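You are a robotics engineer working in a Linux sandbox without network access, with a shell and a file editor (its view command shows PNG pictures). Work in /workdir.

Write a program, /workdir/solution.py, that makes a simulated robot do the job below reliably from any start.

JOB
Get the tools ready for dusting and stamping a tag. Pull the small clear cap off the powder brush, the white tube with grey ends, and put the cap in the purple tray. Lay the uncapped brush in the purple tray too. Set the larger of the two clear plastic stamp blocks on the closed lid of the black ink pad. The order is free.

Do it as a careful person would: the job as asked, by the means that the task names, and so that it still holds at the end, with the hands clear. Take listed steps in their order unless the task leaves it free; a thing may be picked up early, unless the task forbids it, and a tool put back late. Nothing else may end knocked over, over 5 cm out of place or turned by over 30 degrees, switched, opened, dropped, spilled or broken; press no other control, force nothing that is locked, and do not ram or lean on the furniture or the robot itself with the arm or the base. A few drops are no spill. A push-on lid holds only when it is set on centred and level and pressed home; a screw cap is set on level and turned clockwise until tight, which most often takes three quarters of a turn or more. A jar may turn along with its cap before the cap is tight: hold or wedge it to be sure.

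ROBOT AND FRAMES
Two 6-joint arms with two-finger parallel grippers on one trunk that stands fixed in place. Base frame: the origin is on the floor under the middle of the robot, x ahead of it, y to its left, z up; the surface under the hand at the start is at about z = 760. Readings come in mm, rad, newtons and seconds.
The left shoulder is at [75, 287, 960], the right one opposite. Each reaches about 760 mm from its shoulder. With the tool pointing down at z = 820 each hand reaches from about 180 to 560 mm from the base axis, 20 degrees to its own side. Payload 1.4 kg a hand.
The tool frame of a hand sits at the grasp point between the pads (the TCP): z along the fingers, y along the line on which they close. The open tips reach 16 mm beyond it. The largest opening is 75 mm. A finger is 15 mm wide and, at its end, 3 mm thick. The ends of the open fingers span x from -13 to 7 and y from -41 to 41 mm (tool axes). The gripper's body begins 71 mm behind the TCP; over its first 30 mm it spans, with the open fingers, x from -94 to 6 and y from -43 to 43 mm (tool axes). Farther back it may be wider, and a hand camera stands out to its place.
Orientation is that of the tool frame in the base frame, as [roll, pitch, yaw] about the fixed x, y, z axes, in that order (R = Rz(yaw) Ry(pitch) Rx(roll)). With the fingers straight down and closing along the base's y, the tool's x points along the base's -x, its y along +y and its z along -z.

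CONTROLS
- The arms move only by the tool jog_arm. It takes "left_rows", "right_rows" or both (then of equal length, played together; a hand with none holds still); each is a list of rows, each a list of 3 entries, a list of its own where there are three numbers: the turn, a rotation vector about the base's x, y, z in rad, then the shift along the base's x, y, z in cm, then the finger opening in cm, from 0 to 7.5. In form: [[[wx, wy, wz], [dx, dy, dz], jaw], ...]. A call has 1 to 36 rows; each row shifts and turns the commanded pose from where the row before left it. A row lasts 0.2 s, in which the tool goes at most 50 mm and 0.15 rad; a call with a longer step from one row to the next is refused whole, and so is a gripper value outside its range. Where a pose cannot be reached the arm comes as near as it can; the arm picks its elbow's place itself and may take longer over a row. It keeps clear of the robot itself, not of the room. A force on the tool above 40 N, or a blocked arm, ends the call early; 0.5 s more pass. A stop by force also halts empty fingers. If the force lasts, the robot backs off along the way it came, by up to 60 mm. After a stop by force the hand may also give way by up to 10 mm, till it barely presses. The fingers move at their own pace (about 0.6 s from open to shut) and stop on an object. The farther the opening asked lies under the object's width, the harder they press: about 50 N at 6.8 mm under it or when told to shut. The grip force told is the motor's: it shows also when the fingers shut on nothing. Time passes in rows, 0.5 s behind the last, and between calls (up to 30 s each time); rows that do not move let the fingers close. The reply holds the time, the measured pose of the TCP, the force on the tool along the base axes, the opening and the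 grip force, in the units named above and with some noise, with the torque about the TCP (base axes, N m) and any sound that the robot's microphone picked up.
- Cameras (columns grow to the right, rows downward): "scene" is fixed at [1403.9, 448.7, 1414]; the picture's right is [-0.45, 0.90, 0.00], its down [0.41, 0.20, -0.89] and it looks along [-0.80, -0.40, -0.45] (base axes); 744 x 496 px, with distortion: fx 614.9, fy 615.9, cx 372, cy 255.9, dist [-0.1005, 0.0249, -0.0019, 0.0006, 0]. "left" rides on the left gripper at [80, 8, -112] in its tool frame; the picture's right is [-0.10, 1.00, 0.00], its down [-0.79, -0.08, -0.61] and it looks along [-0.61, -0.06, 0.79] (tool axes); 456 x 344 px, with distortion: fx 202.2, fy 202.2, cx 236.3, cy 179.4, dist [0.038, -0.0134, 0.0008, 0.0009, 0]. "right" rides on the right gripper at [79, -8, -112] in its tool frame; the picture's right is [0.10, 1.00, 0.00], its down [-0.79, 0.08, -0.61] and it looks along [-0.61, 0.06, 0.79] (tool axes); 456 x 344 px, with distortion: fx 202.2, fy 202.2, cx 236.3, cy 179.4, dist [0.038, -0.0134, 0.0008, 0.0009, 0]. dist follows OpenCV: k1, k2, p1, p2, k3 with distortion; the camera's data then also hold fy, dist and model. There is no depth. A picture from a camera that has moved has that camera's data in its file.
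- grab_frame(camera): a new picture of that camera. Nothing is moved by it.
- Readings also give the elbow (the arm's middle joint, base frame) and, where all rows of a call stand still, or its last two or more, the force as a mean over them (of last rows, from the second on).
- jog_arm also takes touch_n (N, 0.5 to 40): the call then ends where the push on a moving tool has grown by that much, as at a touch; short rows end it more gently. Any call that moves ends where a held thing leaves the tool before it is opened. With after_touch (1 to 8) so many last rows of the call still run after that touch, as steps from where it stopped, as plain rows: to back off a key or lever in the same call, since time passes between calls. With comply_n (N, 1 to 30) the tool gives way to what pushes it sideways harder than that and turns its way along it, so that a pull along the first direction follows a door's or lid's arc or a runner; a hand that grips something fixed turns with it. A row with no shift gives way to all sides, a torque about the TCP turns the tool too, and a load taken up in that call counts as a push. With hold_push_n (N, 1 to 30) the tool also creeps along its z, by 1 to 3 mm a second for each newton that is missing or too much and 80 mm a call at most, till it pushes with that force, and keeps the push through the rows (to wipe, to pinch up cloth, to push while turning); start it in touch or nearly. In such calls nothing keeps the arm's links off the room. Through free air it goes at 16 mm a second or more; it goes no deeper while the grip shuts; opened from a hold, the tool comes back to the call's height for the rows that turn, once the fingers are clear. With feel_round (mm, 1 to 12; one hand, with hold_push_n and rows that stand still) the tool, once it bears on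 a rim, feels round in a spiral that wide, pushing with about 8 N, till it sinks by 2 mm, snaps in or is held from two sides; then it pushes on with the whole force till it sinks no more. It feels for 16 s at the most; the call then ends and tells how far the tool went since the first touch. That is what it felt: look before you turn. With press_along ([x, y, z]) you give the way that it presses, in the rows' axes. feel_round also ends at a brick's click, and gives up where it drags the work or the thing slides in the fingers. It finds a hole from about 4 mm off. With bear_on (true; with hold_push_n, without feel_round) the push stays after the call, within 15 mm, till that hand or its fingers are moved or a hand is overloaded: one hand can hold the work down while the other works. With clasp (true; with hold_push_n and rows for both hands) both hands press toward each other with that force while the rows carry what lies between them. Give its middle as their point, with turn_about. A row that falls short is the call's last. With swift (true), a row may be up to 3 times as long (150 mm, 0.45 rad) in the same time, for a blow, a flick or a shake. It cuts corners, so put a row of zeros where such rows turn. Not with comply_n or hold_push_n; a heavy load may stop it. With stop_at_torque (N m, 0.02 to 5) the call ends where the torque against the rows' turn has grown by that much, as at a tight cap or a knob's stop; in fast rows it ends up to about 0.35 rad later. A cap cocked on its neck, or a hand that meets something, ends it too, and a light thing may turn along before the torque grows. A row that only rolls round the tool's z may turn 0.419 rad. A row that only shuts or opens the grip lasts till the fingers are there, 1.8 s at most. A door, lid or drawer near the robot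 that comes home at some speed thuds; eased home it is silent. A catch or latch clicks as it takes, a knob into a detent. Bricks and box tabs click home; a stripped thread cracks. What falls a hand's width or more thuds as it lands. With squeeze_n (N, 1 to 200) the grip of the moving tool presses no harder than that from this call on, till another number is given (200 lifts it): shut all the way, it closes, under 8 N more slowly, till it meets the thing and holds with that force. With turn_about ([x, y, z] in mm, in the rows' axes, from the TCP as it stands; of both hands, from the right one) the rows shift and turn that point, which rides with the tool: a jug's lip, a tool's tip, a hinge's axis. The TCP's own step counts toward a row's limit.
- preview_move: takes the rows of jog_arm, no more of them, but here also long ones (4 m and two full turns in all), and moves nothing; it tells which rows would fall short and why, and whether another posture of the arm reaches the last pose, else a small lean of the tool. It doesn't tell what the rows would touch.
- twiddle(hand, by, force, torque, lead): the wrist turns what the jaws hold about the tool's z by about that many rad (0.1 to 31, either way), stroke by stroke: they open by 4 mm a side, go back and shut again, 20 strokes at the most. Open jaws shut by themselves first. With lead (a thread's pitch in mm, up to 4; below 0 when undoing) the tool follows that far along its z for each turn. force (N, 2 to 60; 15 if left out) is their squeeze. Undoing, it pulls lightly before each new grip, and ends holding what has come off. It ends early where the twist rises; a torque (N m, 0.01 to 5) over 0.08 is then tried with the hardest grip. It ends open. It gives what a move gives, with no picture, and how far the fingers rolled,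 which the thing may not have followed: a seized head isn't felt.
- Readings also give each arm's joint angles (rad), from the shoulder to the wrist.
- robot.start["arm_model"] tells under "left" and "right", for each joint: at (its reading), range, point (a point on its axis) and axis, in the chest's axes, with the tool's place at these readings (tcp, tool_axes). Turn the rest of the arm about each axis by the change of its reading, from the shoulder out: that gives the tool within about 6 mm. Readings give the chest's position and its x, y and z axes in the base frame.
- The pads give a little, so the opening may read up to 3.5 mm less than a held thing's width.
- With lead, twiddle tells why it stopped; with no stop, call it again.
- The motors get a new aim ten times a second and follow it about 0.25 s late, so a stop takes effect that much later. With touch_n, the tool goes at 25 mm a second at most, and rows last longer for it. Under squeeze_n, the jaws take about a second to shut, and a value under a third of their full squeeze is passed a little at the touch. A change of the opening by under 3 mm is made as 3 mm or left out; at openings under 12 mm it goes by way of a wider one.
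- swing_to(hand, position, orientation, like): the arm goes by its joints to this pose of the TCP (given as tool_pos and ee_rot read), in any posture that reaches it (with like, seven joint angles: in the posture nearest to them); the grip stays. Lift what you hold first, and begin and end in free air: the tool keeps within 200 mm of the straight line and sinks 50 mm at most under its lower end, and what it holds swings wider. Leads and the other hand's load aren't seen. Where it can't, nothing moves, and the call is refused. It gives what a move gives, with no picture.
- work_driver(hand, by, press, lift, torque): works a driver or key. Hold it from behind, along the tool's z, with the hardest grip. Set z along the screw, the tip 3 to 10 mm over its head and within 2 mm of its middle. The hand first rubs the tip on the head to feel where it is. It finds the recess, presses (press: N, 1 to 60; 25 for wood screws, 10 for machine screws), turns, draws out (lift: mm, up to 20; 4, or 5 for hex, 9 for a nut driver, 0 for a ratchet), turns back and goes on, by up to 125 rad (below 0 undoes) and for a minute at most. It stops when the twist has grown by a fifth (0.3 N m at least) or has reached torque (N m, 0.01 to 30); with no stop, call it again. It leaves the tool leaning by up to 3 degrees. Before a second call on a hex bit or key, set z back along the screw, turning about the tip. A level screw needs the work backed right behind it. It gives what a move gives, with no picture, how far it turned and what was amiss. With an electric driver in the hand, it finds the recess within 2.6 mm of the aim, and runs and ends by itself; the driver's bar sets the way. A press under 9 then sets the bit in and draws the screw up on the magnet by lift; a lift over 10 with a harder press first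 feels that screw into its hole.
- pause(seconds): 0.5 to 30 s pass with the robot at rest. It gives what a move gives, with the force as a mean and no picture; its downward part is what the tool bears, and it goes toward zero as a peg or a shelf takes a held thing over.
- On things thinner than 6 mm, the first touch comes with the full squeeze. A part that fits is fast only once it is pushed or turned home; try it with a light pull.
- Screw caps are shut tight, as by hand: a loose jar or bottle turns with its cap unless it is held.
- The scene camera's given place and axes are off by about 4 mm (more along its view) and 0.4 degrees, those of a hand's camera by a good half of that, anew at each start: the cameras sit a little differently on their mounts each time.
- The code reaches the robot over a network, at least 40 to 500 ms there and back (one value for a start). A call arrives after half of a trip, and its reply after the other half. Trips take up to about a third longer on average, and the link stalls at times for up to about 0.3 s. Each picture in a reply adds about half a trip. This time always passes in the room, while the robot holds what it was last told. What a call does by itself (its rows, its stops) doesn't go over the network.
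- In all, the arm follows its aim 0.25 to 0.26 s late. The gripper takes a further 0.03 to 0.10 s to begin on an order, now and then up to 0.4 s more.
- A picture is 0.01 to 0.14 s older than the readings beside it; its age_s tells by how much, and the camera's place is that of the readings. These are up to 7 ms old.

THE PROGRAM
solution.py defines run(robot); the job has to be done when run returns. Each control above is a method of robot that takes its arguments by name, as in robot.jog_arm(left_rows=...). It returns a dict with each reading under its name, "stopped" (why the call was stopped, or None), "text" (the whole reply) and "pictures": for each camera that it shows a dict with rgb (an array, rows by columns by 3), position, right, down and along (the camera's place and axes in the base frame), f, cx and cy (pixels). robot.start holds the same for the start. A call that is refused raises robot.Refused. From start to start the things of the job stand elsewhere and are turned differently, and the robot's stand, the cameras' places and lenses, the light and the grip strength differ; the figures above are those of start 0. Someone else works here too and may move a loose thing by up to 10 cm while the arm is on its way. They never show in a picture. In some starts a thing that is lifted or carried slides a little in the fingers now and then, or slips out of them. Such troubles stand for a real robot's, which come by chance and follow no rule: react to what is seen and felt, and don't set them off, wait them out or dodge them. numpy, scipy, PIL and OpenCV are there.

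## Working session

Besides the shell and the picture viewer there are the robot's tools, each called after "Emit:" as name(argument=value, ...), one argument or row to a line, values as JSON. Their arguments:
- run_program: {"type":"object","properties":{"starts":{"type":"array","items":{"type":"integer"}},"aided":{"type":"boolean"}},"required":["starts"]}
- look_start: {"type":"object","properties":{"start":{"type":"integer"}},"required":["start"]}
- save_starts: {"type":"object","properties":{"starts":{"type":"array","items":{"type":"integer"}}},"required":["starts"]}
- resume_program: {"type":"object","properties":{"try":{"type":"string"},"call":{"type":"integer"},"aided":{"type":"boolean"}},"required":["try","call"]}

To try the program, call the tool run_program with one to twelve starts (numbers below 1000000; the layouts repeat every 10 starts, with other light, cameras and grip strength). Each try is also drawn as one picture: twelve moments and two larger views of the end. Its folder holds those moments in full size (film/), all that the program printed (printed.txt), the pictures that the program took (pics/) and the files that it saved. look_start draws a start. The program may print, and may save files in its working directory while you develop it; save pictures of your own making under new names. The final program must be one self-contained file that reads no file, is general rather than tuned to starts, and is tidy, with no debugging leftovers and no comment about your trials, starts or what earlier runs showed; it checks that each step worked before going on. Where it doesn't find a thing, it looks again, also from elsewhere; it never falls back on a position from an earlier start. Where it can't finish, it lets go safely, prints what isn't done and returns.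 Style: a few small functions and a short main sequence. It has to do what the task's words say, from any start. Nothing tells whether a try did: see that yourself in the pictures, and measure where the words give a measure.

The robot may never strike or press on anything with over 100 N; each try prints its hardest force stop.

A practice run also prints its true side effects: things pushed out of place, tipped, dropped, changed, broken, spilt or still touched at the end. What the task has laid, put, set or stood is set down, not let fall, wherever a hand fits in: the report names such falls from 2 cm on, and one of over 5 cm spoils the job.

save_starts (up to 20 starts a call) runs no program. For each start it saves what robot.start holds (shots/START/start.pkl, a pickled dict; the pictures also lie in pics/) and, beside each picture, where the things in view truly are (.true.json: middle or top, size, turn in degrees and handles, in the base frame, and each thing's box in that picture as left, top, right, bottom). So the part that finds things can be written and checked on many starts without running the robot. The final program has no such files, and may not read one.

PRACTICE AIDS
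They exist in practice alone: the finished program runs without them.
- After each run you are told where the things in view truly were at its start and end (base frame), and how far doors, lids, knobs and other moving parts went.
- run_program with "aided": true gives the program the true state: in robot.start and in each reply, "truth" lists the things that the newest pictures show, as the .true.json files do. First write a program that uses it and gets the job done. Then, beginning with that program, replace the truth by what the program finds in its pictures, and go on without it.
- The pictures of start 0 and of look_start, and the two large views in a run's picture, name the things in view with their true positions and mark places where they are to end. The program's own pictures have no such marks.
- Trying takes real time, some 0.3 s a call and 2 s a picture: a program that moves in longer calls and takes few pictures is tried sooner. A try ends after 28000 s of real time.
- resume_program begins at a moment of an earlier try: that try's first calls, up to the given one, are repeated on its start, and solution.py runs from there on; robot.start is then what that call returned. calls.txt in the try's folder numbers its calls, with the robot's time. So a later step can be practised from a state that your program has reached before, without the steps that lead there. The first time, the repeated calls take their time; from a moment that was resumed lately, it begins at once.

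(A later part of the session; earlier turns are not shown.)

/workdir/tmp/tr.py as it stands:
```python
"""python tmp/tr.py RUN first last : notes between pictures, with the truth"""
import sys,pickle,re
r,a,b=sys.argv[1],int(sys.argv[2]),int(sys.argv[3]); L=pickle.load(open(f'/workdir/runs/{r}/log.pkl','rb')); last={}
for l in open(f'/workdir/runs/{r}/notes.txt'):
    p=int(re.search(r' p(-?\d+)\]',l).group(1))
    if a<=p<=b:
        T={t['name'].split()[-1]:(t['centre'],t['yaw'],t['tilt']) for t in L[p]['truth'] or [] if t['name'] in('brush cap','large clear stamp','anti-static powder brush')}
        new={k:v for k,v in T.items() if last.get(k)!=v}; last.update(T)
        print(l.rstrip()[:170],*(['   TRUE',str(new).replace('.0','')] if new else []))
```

Emit:
run_program(
  starts=[23,40,46,47,48,49],
  aided=true,
)

```text
start 23: the program ran to its end; ended at 447 s after 291 calls; force stops 0; side effects: anti-static powder brush was let fall 4 cm into its place; picture: runs/024_start23/film.png
truly, at the start (base frame, mm): anti-static powder brush middle [472.0, -137.0, 776.0], turned -143.0 degrees; powder tray top [532.0, 168.0, 763.0], turned -21.0 degrees; large clear stamp middle [369.0, 47.0, 766.0], turned -142.0 degrees; ink pad lid middle [290.0, -191.0, 772.0], turned -135.0 degrees; gel pen middle [162.0, -621.0, 764.0], turned -137.0 degrees; heat tool cord middle [399.0, -616.0, 768.0]; tweezer arm middle [489.0, -485.0, 768.0], turned to -0.0 degrees (shut 0.0, open 4.0); cross-lock tweezers middle [507.0, -493.0, 770.0], turned -51.0 degrees; powder tray middle [532.0, 168.0, 770.0], turned -21.0 degrees; gel pen middle [226.0, -704.0, 764.0], turned -128.0 degrees; heat tool middle [539.0, -397.0, 792.0], turned -35.0 degrees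; heat tool switch middle [531.0, -357.0, 792.0], turned to -0.0 degrees (shut 0.0, open -22.0); watermark ink pad middle [290.0, -191.0, 767.0], turned -135.0 degrees; wire stand middle [593.0, -435.0, 773.0], turned to -0.0 degrees (shut 0.0, open 62.0); brush cap middle [494.0, -187.0, 774.0], turned -143.0 degrees
truly, at the end (base frame, mm): anti-static powder brush middle [542.0, 191.0, 779.0], turned 69.0 degrees; powder tray top [527.0, 166.0, 763.0], turned -21.0 degrees; large clear stamp middle [279.0, -190.0, 784.0], turned -102.0 degrees; ink pad lid middle [290.0, -188.0, 772.0], turned -135.0 degrees; watermark ink pad middle [290.0, -188.0, 767.0], turned -135.0 degrees; tweezer arm middle [489.0, -485.0, 768.0], turned to -0.0 degrees (shut 0.0, open 4.0); heat tool middle [539.0, -397.0, 792.0], turned -35.0 degrees; cross-lock tweezers middle [507.0, -493.0, 770.0], turned -51.0 degrees; heat tool cord middle [399.0, -616.0, 768.0]; brush cap middle [470.0, 155.0, 774.0], turned -4.0 degrees; wire stand middle [593.0, -435.0, 773.0], turned to -0.0 degrees (shut 0.0, open 62.0); powder tray middle [527.0, 166.0, 770.0], turned -21.0 degrees
truly, parts that move: tweezer arm turns from 0 (shut) to 4 (open) degrees: -0 at the start, -0 to -0 on the way, -0 at the end; heat tool switch turns from 0 (shut) to -22 (open) degrees: -0 at the start, -0 to -0 on the way, -0 at the end; wire stand turns from 0 (shut) to 62 (open) degrees: -0 at the start, -0 to -0 on the way, -0 at the end; right powder box latch turns from 0 (shut) to 100 (open) degrees: -0 at the start, -0 to -0 on the way, -0 at the end; left powder box latch turns from 0 (shut) to 100 (open) degrees: -0 at the start, -0 to -0 on the way, -0 at the end
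Setback while trying to set the large stamp on the ink pad: injected slip
Setback while trying to set the large stamp on the ink pad: the large stamp has moved
Setback while trying to pull the cap off the brush: the right hand stopped in row 2 (right hand): the held thing left the tool; the commanded pose is now the measured one
Setback while trying to put the cap in the tray: injected slip
Setback while trying to lay the brush in the tray: injected slip

start 40: the program ran to its end; ended at 365 s after 236 calls; force stops 0; side effects: none; picture: runs/024_start40/film.png
truly, at the start (base frame, mm): anti-static powder brush middle [472.0, -137.0, 776.0], turned -143.0 degrees; powder tray top [607.0, 162.0, 763.0], turned 84.0 degrees; large clear stamp middle [394.0, -18.0, 766.0], turned 178.0 degrees; ink pad lid middle [290.0, -191.0, 772.0], turned -135.0 degrees; gel pen middle [162.0, -621.0, 764.0], turned -137.0 degrees; heat tool cord middle [399.0, -616.0, 768.0]; tweezer arm middle [489.0, -485.0, 768.0], turned to -0.0 degrees (shut 0.0, open 4.0); cross-lock tweezers middle [507.0, -493.0, 770.0], turned -51.0 degrees; gel pen middle [226.0, -704.0, 764.0], turned -128.0 degrees; heat tool middle [539.0, -397.0, 792.0], turned -35.0 degrees; watermark ink pad middle [290.0, -191.0, 767.0], turned -135.0 degrees; heat tool switch middle [531.0, -357.0, 792.0], turned to -0.0 degrees (shut 0.0, open -22.0); card strip middle [35.0, -672.0, 760.0], turned -132.0 degrees; card strip middle [81.0, -718.0, 760.0], turned -137.0 degrees; wire stand middle [593.0, -435.0, 773.0], turned to -0.0 degrees (shut 0.0, open 62.0); brush cap middle [494.0, -187.0, 774.0], turned -143.0 degrees
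truly, at the end (base frame, mm): anti-static powder brush middle [636.0, 157.0, 779.0], turned 137.0 degrees; powder tray top [613.0, 155.0, 763.0], turned 84.0 degrees; large clear stamp middle [285.0, -195.0, 784.0], turned -177.0 degrees; ink pad lid middle [290.0, -191.0, 772.0], turned -135.0 degrees; watermark ink pad middle [290.0, -191.0, 767.0], turned -135.0 degrees; heat tool switch middle [531.0, -357.0, 792.0], turned to -0.0 degrees (shut 0.0, open -22.0); heat tool middle [539.0, -397.0, 792.0], turned -35.0 degrees; tweezer arm middle [489.0, -485.0, 768.0], turned to -0.0 degrees (shut 0.0, open 4.0); cross-lock tweezers middle [507.0, -493.0, 770.0], turned -51.0 degrees; heat tool cord middle [399.0, -616.0, 768.0]; gel pen middle [162.0, -621.0, 764.0], turned -137.0 degrees; wire stand middle [593.0, -435.0, 773.0], turned to -0.0 degrees (shut 0.0, open 62.0); gel pen middle [226.0, -704.0, 764.0], turned -128.0 degrees; card strip middle [35.0, -672.0, 760.0], turned -132.0 degrees; card strip middle [81.0, -718.0, 760.0], turned -137.0 degrees; craft mat middle [672.0, -318.0, 761.0], turned -135.0 degrees
truly, parts that move: tweezer arm turns from 0 (shut) to 4 (open) degrees: -0 at the start, -0 to -0 on the way, -0 at the end; heat tool switch turns from 0 (shut) to -22 (open) degrees: -0 at the start, -0 to -0 on the way, -0 at the end; wire stand turns from 0 (shut) to 62 (open) degrees: -0 at the start, -0 to -0 on the way, -0 at the end; left powder box latch turns from 0 (shut) to 100 (open) degrees: -0 at the start, -0 to -0 on the way, -0 at the end; right powder box latch turns from 0 (shut) to 100 (open) degrees: -0 at the start, -0 to -0 on the way, -0 at the end
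Setback while trying to set the large stamp on the ink pad: injected slip
Setback while trying to set the large stamp on the ink pad: the large stamp is not where it was
Setback while trying to put the cap in the tray: injected slip

start 46: the program ran to its end; ended at 297 s after 205 calls; force stops 0; side effects: none; picture: runs/024_start46/film.png
truly, at the start (base frame, mm): anti-static powder brush middle [507.0, -102.0, 776.0], turned -143.0 degrees; powder tray top [589.0, 244.0, 763.0], turned -159.0 degrees; large clear stamp middle [366.0, 47.0, 766.0], turned 91.0 degrees; ink pad lid middle [325.0, -155.0, 772.0], turned -135.0 degrees; gel pen middle [197.0, -585.0, 764.0], turned -137.0 degrees; heat tool cord middle [434.0, -581.0, 768.0]; gel pen middle [261.0, -669.0, 764.0], turned -128.0 degrees; tweezer arm middle [525.0, -450.0, 768.0], turned to -0.0 degrees (shut 0.0, open 4.0); cross-lock tweezers middle [542.0, -458.0, 770.0], turned -51.0 degrees; card strip middle [71.0, -636.0, 760.0], turned -132.0 degrees; heat tool middle [575.0, -362.0, 792.0], turned -35.0 degrees; card strip middle [117.0, -682.0, 760.0], turned -137.0 degrees; watermark ink pad middle [325.0, -155.0, 767.0], turned -135.0 degrees; heat tool switch middle [566.0, -321.0, 792.0], turned to -0.0 degrees (shut 0.0, open -22.0); powder tray middle [589.0, 244.0, 770.0], turned -159.0 degrees; punch lever middle [283.0, -820.0, 818.0], turned to -0.0 degrees (shut 0.0, open 18.0)
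truly, at the end (base frame, mm): anti-static powder brush middle [587.0, 261.0, 779.0], turned -52.0 degrees; powder tray top [589.0, 244.0, 763.0], turned -159.0 degrees; large clear stamp middle [324.0, -153.0, 784.0], turned 103.0 degrees; ink pad lid middle [325.0, -151.0, 772.0], turned -134.0 degrees; gel pen middle [197.0, -585.0, 764.0], turned -137.0 degrees; watermark ink pad middle [325.0, -151.0, 767.0], turned -134.0 degrees; heat tool cord middle [434.0, -581.0, 768.0]; tweezer arm middle [525.0, -450.0, 768.0], turned to -0.0 degrees (shut 0.0, open 4.0); cross-lock tweezers middle [542.0, -458.0, 770.0], turned -51.0 degrees; heat tool middle [575.0, -362.0, 792.0], turned -35.0 degrees; heat tool switch middle [566.0, -321.0, 792.0], turned to -0.0 degrees (shut 0.0, open -22.0); gel pen middle [261.0, -669.0, 764.0], turned -128.0 degrees; card strip middle [71.0, -636.0, 760.0], turned -132.0 degrees; brush cap middle [549.0, 196.0, 774.0], turned 22.0 degrees; card strip middle [117.0, -682.0, 760.0], turned -137.0 degrees; powder tray middle [589.0, 244.0, 770.0], turned -159.0 degrees
truly, parts that move: tweezer arm turns from 0 (shut) to 4 (open) degrees: -0 at the start, -0 to -0 on the way, -0 at the end; heat tool switch turns from 0 (shut) to -22 (open) degrees: -0 at the start, -0 to -0 on the way, -0 at the end; punch lever turns from 0 (shut) to 18 (open) degrees: -0 at the start, -0 to -0 on the way, -0 at the end; left powder box latch turns from 0 (shut) to 100 (open) degrees: -0 at the start, -0 to -0 on the way, -0 at the end; wire stand turns from 0 (shut) to 62 (open) degrees: -0 at the start, -0 to -0 on the way, -0 at the end; right powder box latch turns from 0 (shut) to 100 (open) degrees: -0 at the start, -0 to -0 on the way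, -0 at the end
Setback while trying to put the cap in the tray: injected slip
Setback while trying to put the cap in the tray: the cap has moved
Setback while trying to lay the brush in the tray: injected slip

start 47: the program ran to its end; ended at 355 s after 237 calls; force stops 0; side effects: none; picture: runs/024_start47/film.png
truly, at the start (base frame, mm): anti-static powder brush middle [507.0, -173.0, 776.0], turned -143.0 degrees; powder tray top [655.0, 92.0, 763.0], turned -116.0 degrees; large clear stamp middle [237.0, -139.0, 766.0], turned 121.0 degrees; ink pad lid middle [325.0, -226.0, 772.0], turned -135.0 degrees; watermark ink pad middle [325.0, -226.0, 767.0], turned -135.0 degrees; brush cap middle [529.0, -222.0, 774.0], turned -143.0 degrees; heat tool switch middle [566.0, -392.0, 792.0], turned to -0.0 degrees (shut 0.0, open -22.0); heat tool middle [575.0, -432.0, 792.0], turned -35.0 degrees; cross-lock tweezers middle [542.0, -528.0, 770.0], turned -51.0 degrees; tweezer arm middle [525.0, -520.0, 768.0], turned to -0.0 degrees (shut 0.0, open 4.0); right powder box latch middle [747.0, -274.0, 811.0], turned to -0.0 degrees (shut 0.0, open 100.0); wire stand middle [628.0, -470.0, 773.0], turned to -0.0 degrees (shut 0.0, open 62.0); craft mat middle [707.0, -354.0, 761.0], turned -135.0 degrees; powder box lid middle [776.0, -186.0, 815.0], turned -108.0 degrees
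truly, at the end (base frame, mm): anti-static powder brush middle [674.0, 81.0, 779.0], turned -30.0 degrees; powder tray top [655.0, 92.0, 763.0], turned -116.0 degrees; large clear stamp middle [327.0, -231.0, 784.0], turned 121.0 degrees; ink pad lid middle [325.0, -226.0, 772.0], turned -135.0 degrees; watermark ink pad middle [325.0, -226.0, 767.0], turned -135.0 degrees; heat tool switch middle [566.0, -392.0, 792.0], turned to -0.0 degrees (shut 0.0, open -22.0); heat tool middle [575.0, -432.0, 792.0], turned -35.0 degrees; tweezer arm middle [525.0, -520.0, 768.0], turned to -0.0 degrees (shut 0.0, open 4.0); gel pen middle [197.0, -656.0, 764.0], turned -137.0 degrees; cross-lock tweezers middle [542.0, -528.0, 770.0], turned -51.0 degrees; heat tool cord middle [434.0, -651.0, 768.0]; wire stand middle [628.0, -470.0, 773.0], turned to -0.0 degrees (shut 0.0, open 62.0); card strip middle [71.0, -707.0, 760.0], turned -132.0 degrees
truly, parts that move: heat tool switch turns from 0 (shut) to -22 (open) degrees: -0 at the start, -0 to -0 on the way, -0 at the end; tweezer arm turns from 0 (shut) to 4 (open) degrees: -0 at the start, -0 to -0 on the way, -0 at the end; right powder box latch turns from 0 (shut) to 100 (open) degrees: -0 at the start, -0 to -0 on the way, -0 at the end; wire stand turns from 0 (shut) to 62 (open) degrees: -0 at the start, -0 to -0 on the way, -0 at the end; left powder box latch turns from 0 (shut) to 100 (open) degrees: -0 at the start, -0 to -0 on the way, -0 at the end
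Setback while trying to lay the brush in the tray: injected slip
Setback while trying to lay the brush in the tray: the brush is not well placed on the tray

start 48: the program ran to its end; ended at 816 s after 421 calls; force stops 0; side effects: powder tray was pushed out of place; picture: runs/024_start48/film.png
truly, at the start (base frame, mm): anti-static powder brush middle [507.0, -102.0, 776.0], turned -143.0 degrees; powder tray top [517.0, 173.0, 763.0], turned 125.0 degrees; large clear stamp middle [254.0, -90.0, 766.0], turned -107.0 degrees; ink pad lid middle [325.0, -155.0, 772.0], turned -135.0 degrees; watermark ink pad middle [325.0, -155.0, 767.0], turned -135.0 degrees; powder tray middle [517.0, 173.0, 770.0], turned 125.0 degrees; brush cap middle [529.0, -151.0, 774.0], turned -143.0 degrees; heat tool switch middle [566.0, -321.0, 792.0], turned to -0.0 degrees (shut 0.0, open -22.0); heat tool middle [575.0, -362.0, 792.0], turned -35.0 degrees; cross-lock tweezers middle [542.0, -458.0, 770.0], turned -51.0 degrees; tweezer arm middle [525.0, -450.0, 768.0], turned to -0.0 degrees (shut 0.0, open 4.0)
truly, at the end (base frame, mm): anti-static powder brush middle [431.0, -36.0, 775.0], turned 51.0 degrees; powder tray top [502.0, 134.0, 763.0], turned -179.0 degrees; large clear stamp middle [325.0, -153.0, 784.0], turned -103.0 degrees; ink pad lid middle [325.0, -155.0, 772.0], turned -135.0 degrees; gel pen middle [197.0, -585.0, 764.0], turned -137.0 degrees; watermark ink pad middle [325.0, -155.0, 767.0], turned -135.0 degrees; heat tool cord middle [434.0, -581.0, 768.0]; tweezer arm middle [525.0, -450.0, 768.0], turned to -0.0 degrees (shut 0.0, open 4.0); cross-lock tweezers middle [542.0, -458.0, 770.0], turned -51.0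 degrees; heat tool middle [575.0, -362.0, 792.0], turned -35.0 degrees; heat tool switch middle [566.0, -321.0, 792.0], turned to -0.0 degrees (shut 0.0, open -22.0); gel pen middle [261.0, -669.0, 764.0], turned -128.0 degrees; brush cap middle [460.0, 121.0, 774.0], turned -51.0 degrees; card strip middle [71.0, -636.0, 760.0], turned -132.0 degrees; powder tray middle [502.0, 134.0, 770.0], turned -179.0 degrees; card strip middle [117.0, -682.0, 760.0], turned -137.0 degrees
truly, parts that move: heat tool switch turns from 0 (shut) to -22 (open) degrees: -0 at the start, -0 to -0 on the way, -0 at the end; tweezer arm turns from 0 (shut) to 4 (open) degrees: -0 at the start, -0 to -0 on the way, -0 at the end; wire stand turns from 0 (shut) to 62 (open) degrees: -0 at the start, -0 to -0 on the way, -0 at the end; right powder box latch turns from 0 (shut) to 100 (open) degrees: -0 at the start, -0 to -0 on the way, -0 at the end; left powder box latch turns from 0 (shut) to 100 (open) degrees: -0 at the start, -0 to -0 on the way, -0 at the end
Setback while trying to pull the cap off the brush: injected slip
Setback while trying to put the cap in the tray: injected slip
Setback while trying to put the cap in the tray: the tray is not where it was
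Setback while trying to put the cap in the tray: the tray is nowhere to be seen
Setback while trying to put the cap in the tray: the tray is nowhere to be seen
Setback while trying to put the cap in the tray: the tray is nowhere to be seen
Setback while trying to put the cap in the tray: the tray is nowhere to be seen
NOT DONE: put the cap in the tray
Setback while trying to lay the brush in the tray: the tray is nowhere to be seen
Setback while trying to lay the brush in the tray: the tray is nowhere to be seen
Setback while trying to lay the brush in the tray: the tray is nowhere to be seen
Setback while trying to lay the brush in the tray: the tray is nowhere to be seen
Setback while trying to lay the brush in the tray: the tray is nowhere to be seen
Setback while trying to lay the brush in the tray: the tray is nowhere to be seen
NOT DONE: lay the brush in the tray

start 49: the program ran to its end; ended at 535 s after 359 calls; force stops 0; side effects: none; picture: runs/024_start49/film.png
truly, at the start (base frame, mm): anti-static powder brush middle [472.0, -137.0, 776.0], turned -143.0 degrees; powder tray top [626.0, 128.0, 763.0], turned -145.0 degrees; large clear stamp middle [386.0, 28.0, 766.0], turned 72.0 degrees; ink pad lid middle [290.0, -191.0, 772.0], turned -135.0 degrees; gel pen middle [162.0, -621.0, 764.0], turned -137.0 degrees; heat tool cord middle [399.0, -616.0, 768.0]; gel pen middle [226.0, -704.0, 764.0], turned -128.0 degrees; tweezer arm middle [489.0, -485.0, 768.0], turned to -0.0 degrees (shut 0.0, open 4.0); cross-lock tweezers middle [507.0, -493.0, 770.0], turned -51.0 degrees; heat tool middle [539.0, -397.0, 792.0], turned -35.0 degrees; heat tool switch middle [531.0, -357.0, 792.0], turned to -0.0 degrees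 (shut 0.0, open -22.0); card strip middle [35.0, -672.0, 760.0], turned -132.0 degrees; watermark ink pad middle [290.0, -191.0, 767.0], turned -135.0 degrees; powder tray middle [626.0, 128.0, 770.0], turned -145.0 degrees; card strip middle [81.0, -718.0, 760.0], turned -137.0 degrees; wire stand middle [593.0, -435.0, 773.0], turned to -0.0 degrees (shut 0.0, open 62.0)
truly, at the end (base frame, mm): anti-static powder brush middle [626.0, 142.0, 779.0], turned 121.0 degrees; powder tray top [628.0, 127.0, 763.0], turned -145.0 degrees; large clear stamp middle [287.0, -187.0, 784.0], turned 66.0 degrees; ink pad lid middle [290.0, -191.0, 772.0], turned -135.0 degrees; watermark ink pad middle [290.0, -191.0, 767.0], turned -135.0 degrees; tweezer arm middle [489.0, -485.0, 768.0], turned to -0.0 degrees (shut 0.0, open 4.0); heat tool middle [539.0, -397.0, 792.0], turned -35.0 degrees; cross-lock tweezers middle [507.0, -493.0, 770.0], turned -51.0 degrees; heat tool switch middle [531.0, -357.0, 792.0], turned to -0.0 degrees (shut 0.0, open -22.0); gel pen middle [162.0, -621.0, 764.0], turned -137.0 degrees; heat tool cord middle [399.0, -616.0, 768.0]; wire stand middle [593.0, -435.0, 773.0], turned to -0.0 degrees (shut 0.0, open 62.0); gel pen middle [226.0, -704.0, 764.0], turned -128.0 degrees; card strip middle [35.0, -672.0, 760.0], turned -132.0 degrees; card strip middle [81.0, -718.0, 760.0], turned -137.0 degrees; gift tag middle [594.0, -622.0, 763.0], turned -129.0 degrees
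truly, parts that move: tweezer arm turns from 0 (shut) to 4 (open) degrees: -0 at the start, -0 to -0 on the way, -0 at the end; heat tool switch turns from 0 (shut) to -22 (open) degrees: -0 at the start, -0 to -0 on the way, -0 at the end; wire stand turns from 0 (shut) to 62 (open) degrees: -0 at the start, -0 to -0 on the way, -0 at the end; punch lever turns from 0 (shut) to 18 (open) degrees: -0 at the start, -0 to -0 on the way, -0 at the end; left powder box latch turns from 0 (shut) to 100 (open) degrees: -0 at the start, -0 to -0 on the way, -0 at the end; right powder box latch turns from 0 (shut) to 100 (open) degrees: -0 at the start, -0 to -0 on the way, -0 at the end
Setback while trying to set the large stamp on the ink pad: injected slip
Setback while trying to pull the cap off the brush: injected slip
Setback while trying to put the cap in the tray: injected slip
Setback while trying to put the cap in the tray: the cap has moved
Setback while trying to put the cap in the tray: the cap has moved
Setback while trying to put the cap in the tray: the cap has moved
Setback while trying to put the cap in the tray: the cap has moved
Setback while trying to lay the brush in the tray: injected slip
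```

```bash
cd /workdir && python tmp/sumr.py 024
```

```text
== 024_start23 [290 t442 p51
   [3 t6 p0] search scene ink pad None 0.00 
   [4 t6 p1] search scene ink pad None 0.00 
   [23 t46 p6] INJECT ('large stamp', 'right') [362.  48. 824.] set_stamp/fetch/pick/move
   [41 t78 p11] search right large stamp [443.  61. 770.] 0.67 [78.  16.6  0.5]
   [41 t78 p11] SETBACK the large stamp has moved set_stamp/fetch/pick/approach
   [112 t169 p20] STOP jog_arm stopped in row 2 (right hand): the held thing left the tool uncap/offer_brush/fetch/pick/move/_play2 { [('269.2, 378.1, 949.8', '74.9'), ('476.4, -124.9, 828.0', '0.0')]
   [170 t265 p31] INJECT ('cap', 'left') [490. 142. 872.] stow_cap/approach/travel
   [176 t279 p32] search scene cap None 0.00 
   [180 t288 p34] search left cap [644. 166. 736.] 0.74 [ 22.8   3.3 -34.9]
   [180 t288 p34] LIES cap False [[99.0, 31.0, -3.0]]
   [183 t297 p35] search left cap [590. 153. 771.] 0.90 [-54.3 -13.4  -0.4]
   [280 t422 p48] INJECT ('brush', 'left') [537. 182. 823.] stow_brush/approach/move
   [286 t432 p49] search scene brush None 0.00 
   grips 59.3 59.7 25.5 30.4 19.8 19.4 30.0 | touch 1.4 1.6 3.6 -2.3 | lies  [[-6, 8, -2]]  [[-49, -34, -3]]  [[65, 25, 2], [-45, 33, 2]]
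== 024_start40 [235 t358 p40
   [20 t41 p3] INJECT ('large stamp', 'right') [ 353. -106.  832.] set_stamp/approach/travel
   [31 t64 p7] search right ink pad [ 295. -174.  757.] 0.41 [ -1.1  13.5 -11.6]
   [31 t64 p7] search right large stamp None 0.00 
   [31 t64 p7] SETBACK the large stamp is not where it was set_stamp/fetch/pick/see
   [122 t196 p24] INJECT ('cap', 'left') [498.  43. 895.] stow_cap/approach/travel
   [196 t309 p33] search left brush [414. -85. 774.] 0.87 [ -5.3 -36.6  -2. ]
   grips 60.5 59.5 30.7 19.9 19.7 30.0 | touch 1.2 4.8 7.2 -1.3 2.6 | lies  [[-6, -0, -2]]  [[-58, 16, -3]]  [[-58, -28, 2], [52, -21, 2]]
== 024_start46 [204 t292 p38
   [73 t115 p15] INJECT ('cap', 'left') [528. 160. 866.] stow_cap/approach/travel
   [79 t129 p16] search scene cap None 0.00 
   [87 t144 p19] SETBACK the cap has moved stow_cap/fetch/pick/approach
   [94 t160 p20] search left cap [611.  84. 738.] 0.66 [ 11.1   3.8 -33. ]
   [183 t273 p34] INJECT ('brush', 'left') [562. 250. 795.] stow_brush/put/move
   grips 59.3 30.1 20.4 18.7 30.6 | touch 5.1 10.3 7.1 -1.9 4. | lies  [[-2, -1, -2]]  [[-55, -32, -3]]  [[-54, 22, 2], [56, 12, 2]]
== 024_start47 [236 t346 p47
   [78 t127 p17] search left tray [676.  82. 774.] 0.82 [ 36.1 -11.5  -0.4]
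   [137 t206 p25] INJECT ('brush', 'left') [603.  29. 841.] stow_brush/approach/travel
   [141 t214 p26] search scene brush None 0.00 
   [180 t264 p34] LIES brush False [[72.0, -28.0, 2.0], [-38.0, -21.0, 2.0]]
   [180 t264 p34] SETBACK the brush is not well placed on the tray stow_brush/miss
   [184 t282 p36] search left brush None 0.00 
   [186 t287 p37] search left brush None 0.00 
   [190 t298 p39] LIES brush False [[70.0, -12.0, 2.0], [-40.0, 1.0, 2.0]]
   [216 t327 p44] search left tray [669. 123. 760.] 0.52 [ -7.1  33.8 -14. ]
   grips 59.3 30.4 20.1 30.4 30.0 30.0 | touch 1.1 4. -2.9 16.8 -1.8 | lies  [[1, -4, -2]]  [[-51, 19, -3]]  [[54, -25, 2], [-56, -19, 2]]
== 024_start48 [416 t804 p140
   [57 t93 p10] INJECT ('brush', 'right') [399. -23. 851.] uncap/offer_brush/travel
   [111 t184 p21] INJECT ('cap', 'left') [470. 205. 849.] stow_cap/approach/travel
   [121 t208 p24] LIES cap False [[28.0, -4.0, -3.0]]
   [124 t217 p25] search left cap [471. 197. 771.] 0.59 [-45.5   3.8  -0.2]
   [146 t250 p29] search left tray None 0.00 
   [146 t250 p29] SETBACK the tray is not where it was stow_cap/see
   [150 t259 p30] search scene tray None 0.00 
   [152 t264 p31] search left tray None 0.00 
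   [154 t267 p32] search left tray None 0.00 
   [156 t272 p33] search left tray None 0.00 
   [158 t277 p34] search left tray None 0.00 
   [160 t282 p35] search left tray None 0.00 
   [162 t286 p36] search left tray None 0.00 
   [164 t290 p37] search left tray None 0.00 
   [166 t294 p38] search left tray None 0.00 
   [168 t298 p39] search left tray None 0.00 
   [170 t302 p40] search left tray None 0.00 
   [170 t302 p40] SETBACK the tray is nowhere to be seen stow_cap/find/miss
   [174 t310 p41] search scene tray None 0.00 
   [176 t315 p42] search left tray None 0.00 
   [178 t320 p43] search left tray None 0.00 
   [180 t324 p44] search left tray None 0.00 
   [182 t329 p45] search left tray None 0.00 
   [184 t334 p46] search left tray None 0.00 
   [186 t338 p47] search left tray None 0.00 
   [188 t341 p48] search left tray None 0.00 
   [190 t345 p49] search left tray None 0.00 
   [192 t348 p50] search left tray None 0.00 
   [194 t352 p51] search left tray None 0.00 
   [194 t352 p51] SETBACK the tray is nowhere to be seen stow_cap/find/miss
   [198 t361 p52] search scene tray None 0.00 
   [200 t365 p53] search left tray None 0.00 
   [202 t369 p54] search left tray None 0.00 
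   [204 t373 p55] search left tray None 0.00 
   [206 t379 p56] search left tray None 0.00 
   [208 t383 p57] search left tray None 0.00 
   [210 t388 p58] search left tray None 0.00 
   [212 t391 p59] search left tray None 0.00 
   [214 t395 p60] search left tray None 0.00 
   [216 t399 p61] search left tray None 0.00 
   [218 t403 p62] search left tray None 0.00 
   [218 t403 p62] SETBACK the tray is nowhere to be seen stow_cap/find/miss
   [222 t411 p63] search scene tray None 0.00 
   [224 t416 p64] search left tray None 0.00 
   [226 t419 p65] search left tray None 0.00 
   [228 t423 p66] search left tray None 0.00 
   [230 t428 p67] search left tray None 0.00 
   [232 t432 p68] search left tray None 0.00 
   [234 t437 p69] search left tray None 0.00 
   [236 t440 p70] search left tray None 0.00 
   [238 t444 p71] search left tray None 0.00 
   [240 t448 p72] search left tray None 0.00 
   [242 t452 p73] search left tray None 0.00 
   [242 t452 p73] SETBACK the tray is nowhere to be seen stow_cap/find/miss
   [246 t461 p74] search scene tray None 0.00 
   [248 t466 p75] search left tray None 0.00 
   [250 t469 p76] search left tray None 0.00 
   [252 t474 p77] search left tray None 0.00 
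   [254 t479 p78] search left tray None 0.00 
   [256 t484 p79] search left tray None 0.00 
   [258 t488 p80] search left tray None 0.00 
   [260 t492 p81] search left tray None 0.00 
   [262 t496 p82] search left tray None 0.00 
   [264 t500 p83] search left tray None 0.00 
   [266 t504 p84] search left tray None 0.00 
   [266 t504 p84] SETBACK the tray is nowhere to be seen stow_brush/find/miss
   [270 t513 p85] search scene tray None 0.00 
   [272 t518 p86] search left tray None 0.00 
   [274 t522 p87] search left tray None 0.00 
   [276 t527 p88] search left tray None 0.00 
   [278 t532 p89] search left tray None 0.00 
   [280 t536 p90] search left tray None 0.00 
   [282 t540 p91] search left tray None 0.00 
   [284 t544 p92] search left tray None 0.00 
   [286 t548 p93] search left tray None 0.00 
   [288 t552 p94] search left tray None 0.00 
   [290 t556 p95] search left tray None 0.00 
   [290 t556 p95] SETBACK the tray is nowhere to be seen stow_brush/find/miss
   [294 t564 p96] search scene tray None 0.00 
   [296 t569 p97] search left tray None 0.00 
   [298 t572 p98] search left tray None 0.00 
   [300 t577 p99] search left tray None 0.00 
   [302 t582 p100] search left tray None 0.00 
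   [304 t586 p101] search left tray None 0.00 
   [306 t591 p102] search left tray None 0.00 
   [308 t594 p103] search left tray None 0.00 
   [310 t599 p104] search left tray None 0.00 
   [312 t602 p105] search left tray None 0.00 
   [314 t607 p106] search left tray None 0.00 
   [314 t607 p106] SETBACK the tray is nowhere to be seen stow_brush/find/miss
   [318 t616 p107] search scene tray None 0.00 
   [320 t620 p108] search left tray None 0.00 
   [322 t624 p109] search left tray None 0.00 
   [324 t628 p110] search left tray None 0.00 
   [326 t633 p111] search left tray None 0.00 
   [328 t638 p112] search left tray None 0.00 
   [330 t642 p113] search left tray None 0.00 
   [332 t646 p114] search left tray None 0.00 
   [334 t650 p115] search left tray None 0.00 
   [336 t654 p116] search left tray None 0.00 
   [338 t658 p117] search left tray None 0.00 
   [338 t658 p117] SETBACK the tray is nowhere to be seen stow_brush/find/miss
   [342 t666 p118] search scene tray None 0.00 
   [344 t672 p119] search left tray None 0.00 
   [346 t675 p120] search left tray None 0.00 
   [348 t680 p121] search left tray None 0.00 
   [350 t685 p122] search left tray None 0.00 
   [352 t689 p123] search left tray None 0.00 
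   [354 t694 p124] search left tray None 0.00 
   [356 t697 p125] search left tray None 0.00 
   [358 t702 p126] search left tray None 0.00 
   [360 t705 p127] search left tray None 0.00 
   [362 t710 p128] search left tray None 0.00 
   [362 t710 p128] SETBACK the tray is nowhere to be seen stow_brush/find/miss
   [366 t718 p129] search scene tray None 0.00 
   [368 t723 p130] search left tray None 0.00 
   [370 t727 p131] search left tray None 0.00 
   [372 t731 p132] search left tray None 0.00 
   [374 t736 p133] search left tray None 0.00 
   [376 t741 p134] search left tray None 0.00 
   [378 t745 p135] search left tray None 0.00 
   [380 t749 p136] search left tray None 0.00 
   [382 t753 p137] search left tray None 0.00 
   [384 t756 p138] search left tray None 0.00 
   [386 t761 p139] search left tray None 0.00 
   [386 t761 p139] SETBACK the tray is nowhere to be seen stow_brush/find/miss
   grips 59.2 29.8 29.8 20.2 24.6 | touch 2.6 10.6 2.9 2.5 | lies  [[1, -0, -2]]
== 024_start49 [358 t528 p61
   [24 t42 p4] INJECT ('large stamp', 'right') [393.  28. 825.] set_stamp/fetch/pick/move
   [91 t138 p16] INJECT ('brush', 'right') [ 390. -115.  872.] uncap/offer_brush/travel
   [142 t213 p26] INJECT ('cap', 'left') [479.  43. 885.] stow_cap/approach/travel
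   [156 t241 p29] SETBACK the cap has moved stow_cap/fetch/pick/approach
   [167 t261 p31] search left cap [476.  13. 771.] 0.42 [ 2.2 -2.4  0. ]
   [172 t266 p32] search left cap [505.   7. 802.] 0.40 [28.8 -6.6 31.2]
   [172 t266 p32] SETBACK the cap has moved stow_cap/fetch/pick/approach
   [180 t283 p33] search left cap [476.   9. 765.] 0.46 [-29.4   2.6  -5.6]
   [186 t290 p35] search left cap [479.   8. 764.] 0.39 [ 2.4 -3.5  0.1]
   [191 t294 p36] search left cap [503.  12. 804.] 0.40 [24.   3.5 40.1]
   [191 t294 p36] SETBACK the cap has moved stow_cap/fetch/pick/approach
   [198 t310 p37] search left cap [475.  13. 771.] 0.42 [-28.5   1.3  -0.3]
   [210 t323 p40] search left cap [506.   3. 802.] 0.43 [ 29.6 -11.   30.7]
   [210 t323 p40] SETBACK the cap has moved stow_cap/fetch/pick/approach
   [217 t339 p41] search left cap [475.  14. 770.] 0.49 [-31.1  10.9  -0.8]
   [229 t352 p44] search left cap [477.  13. 770.] 0.31 [-0.6 -0.8  0. ]
   [309 t455 p52] INJECT ('brush', 'left') [429. -11. 822.] stow_brush/approach/travel
   grips 60.8 61.6 29.6 30.8 19.4 19.4 30.8 30.8 | touch 2. 3.1 11.1 -3.3 6.6 | lies  [[1, 2, -2]]  [[-43, -10, -3]]  [[-52, 17, 2], [58, 9, 2]]
```

```bash
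cd /workdir && python tmp/tr.py 024_start48 20 30 | cut -c1-200; python tmp/show.py 024_start48 "list(range(21,33))" 4 m0
```

```text
[97 t156 p20] refit left brush 0.89 [0.6 1.1 0.8] 0 deg    TRUE {'brush': ([409, 7, 849], -56, 39), 'stamp': ([325, -153, 784], -103, 0), 'cap': ([401, 41, 891], -56, 39)}
[99 t157 p21] refit left brush 0.83 [-2. -1. -1.] 1 deg
[100 t159 p21] pregrip left lag [2.8 1.3 4. ] strain 0.00 pitch/roll [-71.  -2.] in tool [ 0.   0.1 14. ]
[102 t164 p21] grip left cap 20.2
[103 t167 p21] SOUND ['heard: pop']
[111 t184 p21] INJECT ('cap', 'left') [470. 205. 849.] stow_cap/place/approach/travel
[111 t184 p21] SETBACK injected slip stow_cap/place/approach/travel/_play2
[117 t200 p22] search scene cap [451. 197. 771.] 0.63    TRUE {'brush': ([256, -378, 943], 75, 87), 'cap': ([469, 202, 778], -84, 0)}
[119 t205 p23] search left cap [501. 192. 771.] 0.59    TRUE {'brush': ([255, -378, 943], 75, 87)}
[121 t208 p24] search left tray [529. 167. 779.] 0.95 [13.  -3.5  5. ]    TRUE {'brush': ([255, -378, 942], 75, 87)}
[121 t208 p24] search left cap [516. 193. 754.] 0.71 [ 14.8   0.8 -17. ]
[121 t208 p24] LIES cap False [[28.0, -4.0, -3.0]]
[124 t217 p25] search left cap [471. 197. 771.] 0.59 [-45.5   3.8  -0.2]    TRUE {'brush': ([255, -378, 942], 74, 87)}
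[126 t221 p26] search left cap [470. 197. 771.] 0.61 [-1.1  0.1 -0. ]
[130 t225 p27] search left cap [463. 189. 755.] 0.83 [ -6.9  -8.2 -15.3]
[134 t229 p28] search left cap [464. 192. 765.] 0.90 [ 1.4  3.  10. ]
[138 t234 p28] touch left [(11.2, 4.1), (11.2, 4.3), (10.6, 6.2)] lag 12.2 strain 0.50 [ 4.2 -0.6 10.6]
[140 t236 p28] pregrip left lag [-1.2  0.9 -6.1] strain 0.52 pitch/roll [1. 6.] in tool [-3.  -0.5  6.3]
[142 t243 p28] grip left cap 24.6
[146 t250 p29] search left tray None 0.00    TRUE {'brush': ([254, -378, 942], 74, 87), 'cap': ([527, 235, 831], -77, 4)}
[146 t250 p29] SETBACK the tray is not where it was stow_cap/place/approach/see/miss
[150 t259 p30] search scene tray None 0.00    TRUE {'cap': ([262, 377, 945], 23, 4)}
141
```

View /workdir/tmp/m0.png

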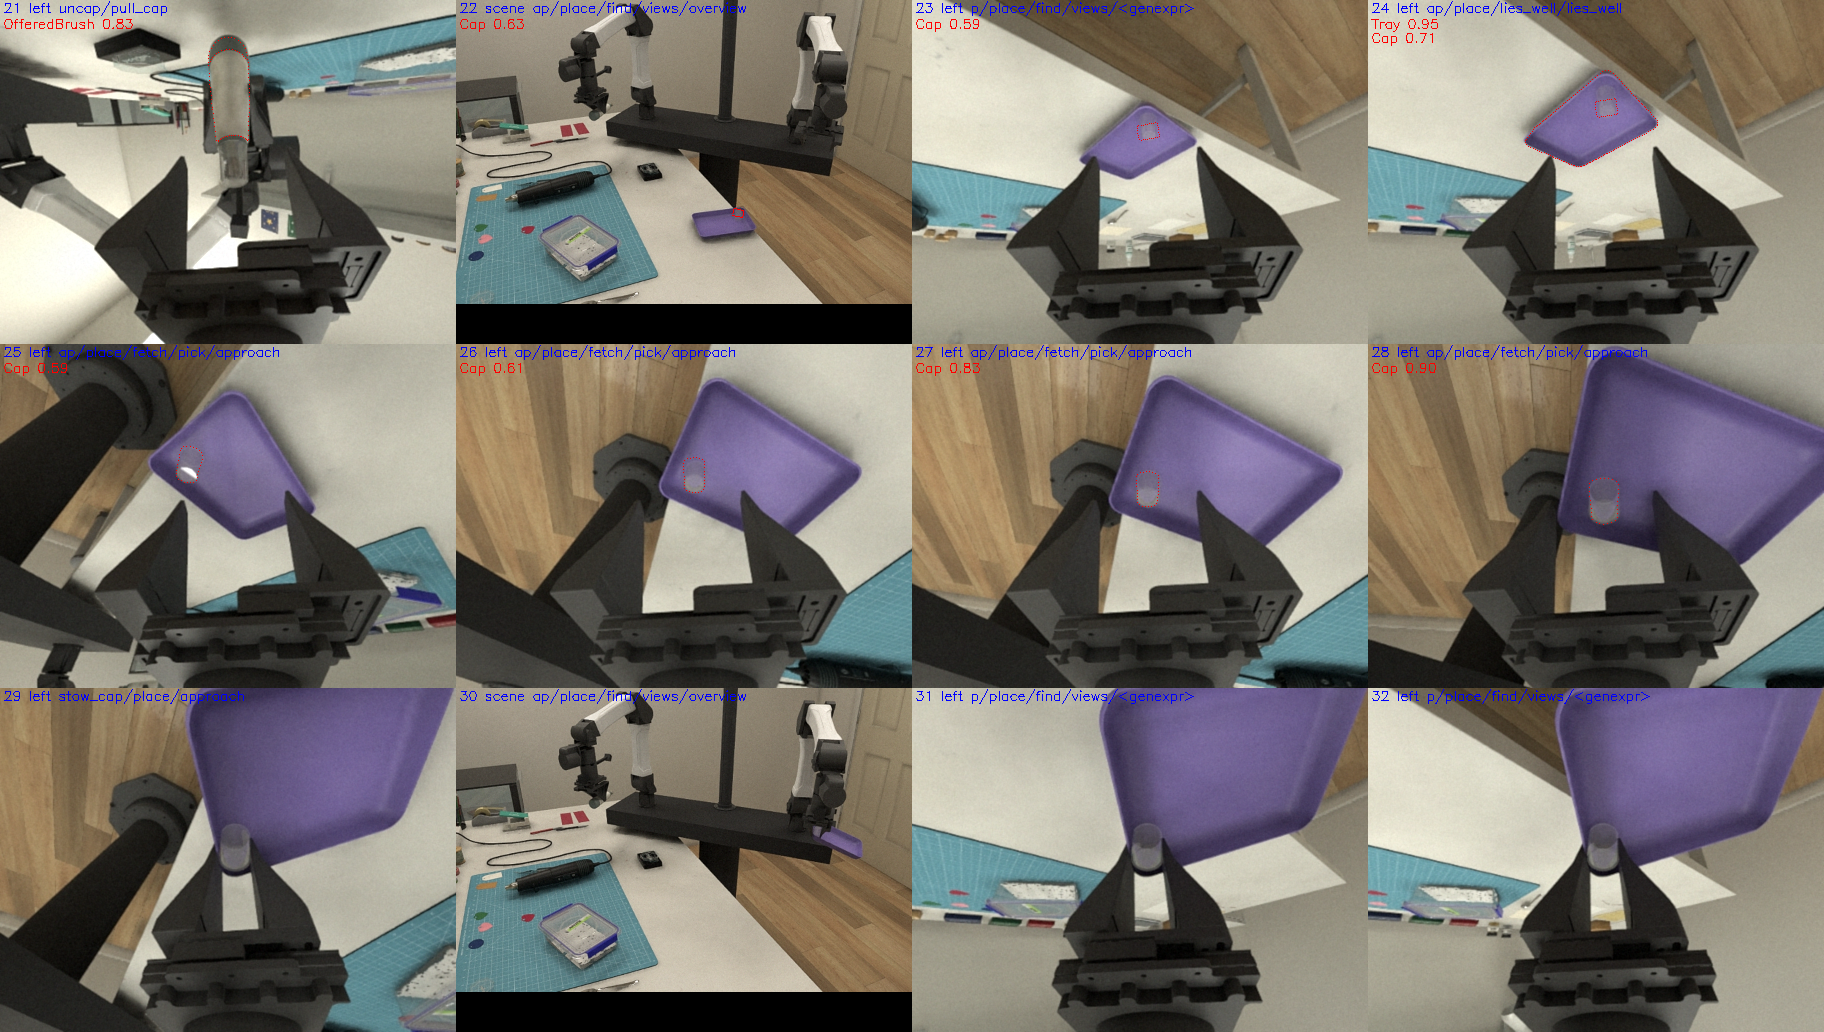

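```bash
cd /workdir && python tmp/tr.py 024_start47 30 47 | cut -c1-190; python tmp/tr.py 024_start23 18 21 | cut -c1-190; python tmp/show.py 024_start47 "[31,32,33,34,39,44,45,47]" 4 m1;  python tmp/show.py 024_start49 "[30,31,32,44]" 4 m2; python tmp/show.py 024_start23 "[17,18,19,20]" 4 m3; python -c "
import cv2,numpy as np
cv2.imwrite('tmp/m0.png',np.concatenate([cv2.imread(f'tmp/m{i}.png') for i in (1,2,3)]))"
```

```text
[153 t236 p30] search left brush [572.  -0. 788.] 0.81 [ 0.5 -0.5  1.1]    TRUE {'brush': ([567, -2, 785], -142, 107), 'stamp': ([327, -231, 784], 121, 0), 'cap': ([632, 46, 778], -16, 0)}
[159 t242 p30] pregrip left lag [-0.3  1.3 -9.1] strain 0.00 pitch/roll [-46. -13.] in tool [ 6.9  1.1 -0.2]
[161 t245 p30] grip left brush 30.0
[164 t248 p31] refit left brush 0.68 [ 0.4 -0.7 -0.6] 2 deg    TRUE {'brush': ([566, -1, 824], -137, 107)}
[166 t250 p32] search left tray [664. 113. 772.] 0.63 [-7.5 24.6 -1.9]    TRUE {'brush': ([663, 75, 843], 159, 92)}
[171 t255 p33] search left tray [664. 108. 772.] 0.37 [-0.3 -5.  -0. ]    TRUE {'brush': ([662, 102, 815], 156, 91)}
[175 t260 p33] touch left [(17.0, 3.6), (16.8, 5.4)] lag 29.8 strain 0.22 [ 6.1 -1.7 16.8]
[180 t264 p34] search left tray [656.  96. 774.] 0.45 [ -8.  -12.3  -0.1]    TRUE {'brush': ([684, 95, 785], -75, 103), 'cap': ([629, 47, 778], -14, 0)}
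[180 t264 p34] search left brush [683.  95. 786.] 0.87 [ 0.1 -4.3  9.6]
[180 t264 p34] LIES brush False [[72.0, -28.0, 2.0], [-38.0, -21.0, 2.0]]
[180 t264 p34] SETBACK the brush is not well placed on the tray stow_brush/place/miss
[182 t275 p35] search scene brush [659.  97. 776.] 0.79
[184 t282 p36] search left brush None 0.00
[186 t287 p37] search left brush None 0.00
[188 t293 p38] search left brush [690.  90. 767.] 0.74
[190 t298 p39] search left tray [676.  89. 772.] 0.69 [20.6 -6.1 -1.6]
[190 t298 p39] search left brush [685.  96. 789.] 0.86 [-5.1  6.3 13.3]
[190 t298 p39] LIES brush False [[70.0, -12.0, 2.0], [-40.0, 1.0, 2.0]]
[193 t307 p40] search left brush [684.  97. 784.] 0.81 [-1.   0.4  8.4]
[198 t310 p41] search left brush [685.  94. 785.] 0.77 [ 0.5 -2.4  0.3]
[200 t311 p42] search left brush [684.  92. 784.] 0.82 [-0.9 -1.9 -1. ]
[209 t320 p42] pregrip left lag [ 0.1  2.4 -8.2] strain 0.17 pitch/roll [-31. -35.] in tool [12.4  6.9  3.4]
[211 t323 p42] grip left brush 30.0
[214 t325 p43] refit left brush 0.72 [ 5.6  2.9 -6.5] 3 deg    TRUE {'brush': ([684, 90, 822], -46, 102)}
[216 t327 p44] search left tray [669. 123. 760.] 0.52 [ -7.1  33.8 -14. ]    TRUE {'brush': ([664, 80, 841], -25, 90)}
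[218 t330 p45] search left tray [659. 100. 770.] 0.47 [-10.1 -23.2  10.5]    TRUE {'brush': ([658, 111, 832], -25, 89)}
[221 t333 p46] search left tray [657.  93. 772.] 0.45 [-2.  -6.7  1.4]    TRUE {'brush': ([654, 91, 816], -28, 92)}
[231 t342 p46] touch left [(7.4, 1.4), (5.7, 0.1), (-0.9, 1.5), (-1.0, 1.3), (-1.5, 2.2), (-1.8, 2.3)] lag 14.3 strain 0.08 [ 3.2  1.1 -1.8]
[236 t346 p47] search left tray [657.  97. 772.] 0.60 [ 0.4  3.5 -1.6]    TRUE {'brush': ([674, 81, 779], -30, 95), 'cap': ([625, 50, 778], -12, 0)}
[236 t346 p47] search left brush [674.  82. 778.] 0.83 [ 1.1 -6.   2. ]
[236 t346 p47] LIES brush True [[54.0, -25.0, 2.0], [-56.0, -19.0, 2.0]]
[90 t148 p18] search right brush [ 472. -135.  773.] 0.99 [ 2.7 -1.3 -3.1]    TRUE {'brush': ([472, -137, 776], -143, 93), 'stamp': ([279, -190, 784], -102, 0), 'cap': ([494, -187, 774], -14
[95 t151 p19] search right brush [ 472. -135.  773.] 0.96 [ 0.1 -0.   0.5]
[100 t155 p20] search right brush [ 473. -136.  775.] 0.93 [ 0.5 -1.1  1.4]
[109 t164 p20] pregrip right lag [1.3 1.  6. ] strain 0.00 pitch/roll [-5.  1.] in tool [10.8  1.4 21.3]
[111 t167 p20] grip right brush 25.5
[112 t169 p20] STOP jog_arm stopped in row 2 (right hand): the held thing left the tool; the commanded pose is now the measured one uncap/offer_brush/fetch/pick/move/_pla
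[112 t169 p20] SETBACK the right hand stopped in row 2 (right hand): the held thing left the tool; the commanded pose is now the measured one uncap/offer_brush/fetch/pick
[118 t180 p21] search scene brush [ 473. -132.  776.] 0.64    TRUE {'brush': ([476, -135, 776], -144, 93), 'cap': ([497, -185, 774], -145, 93)}
48
62
52
```

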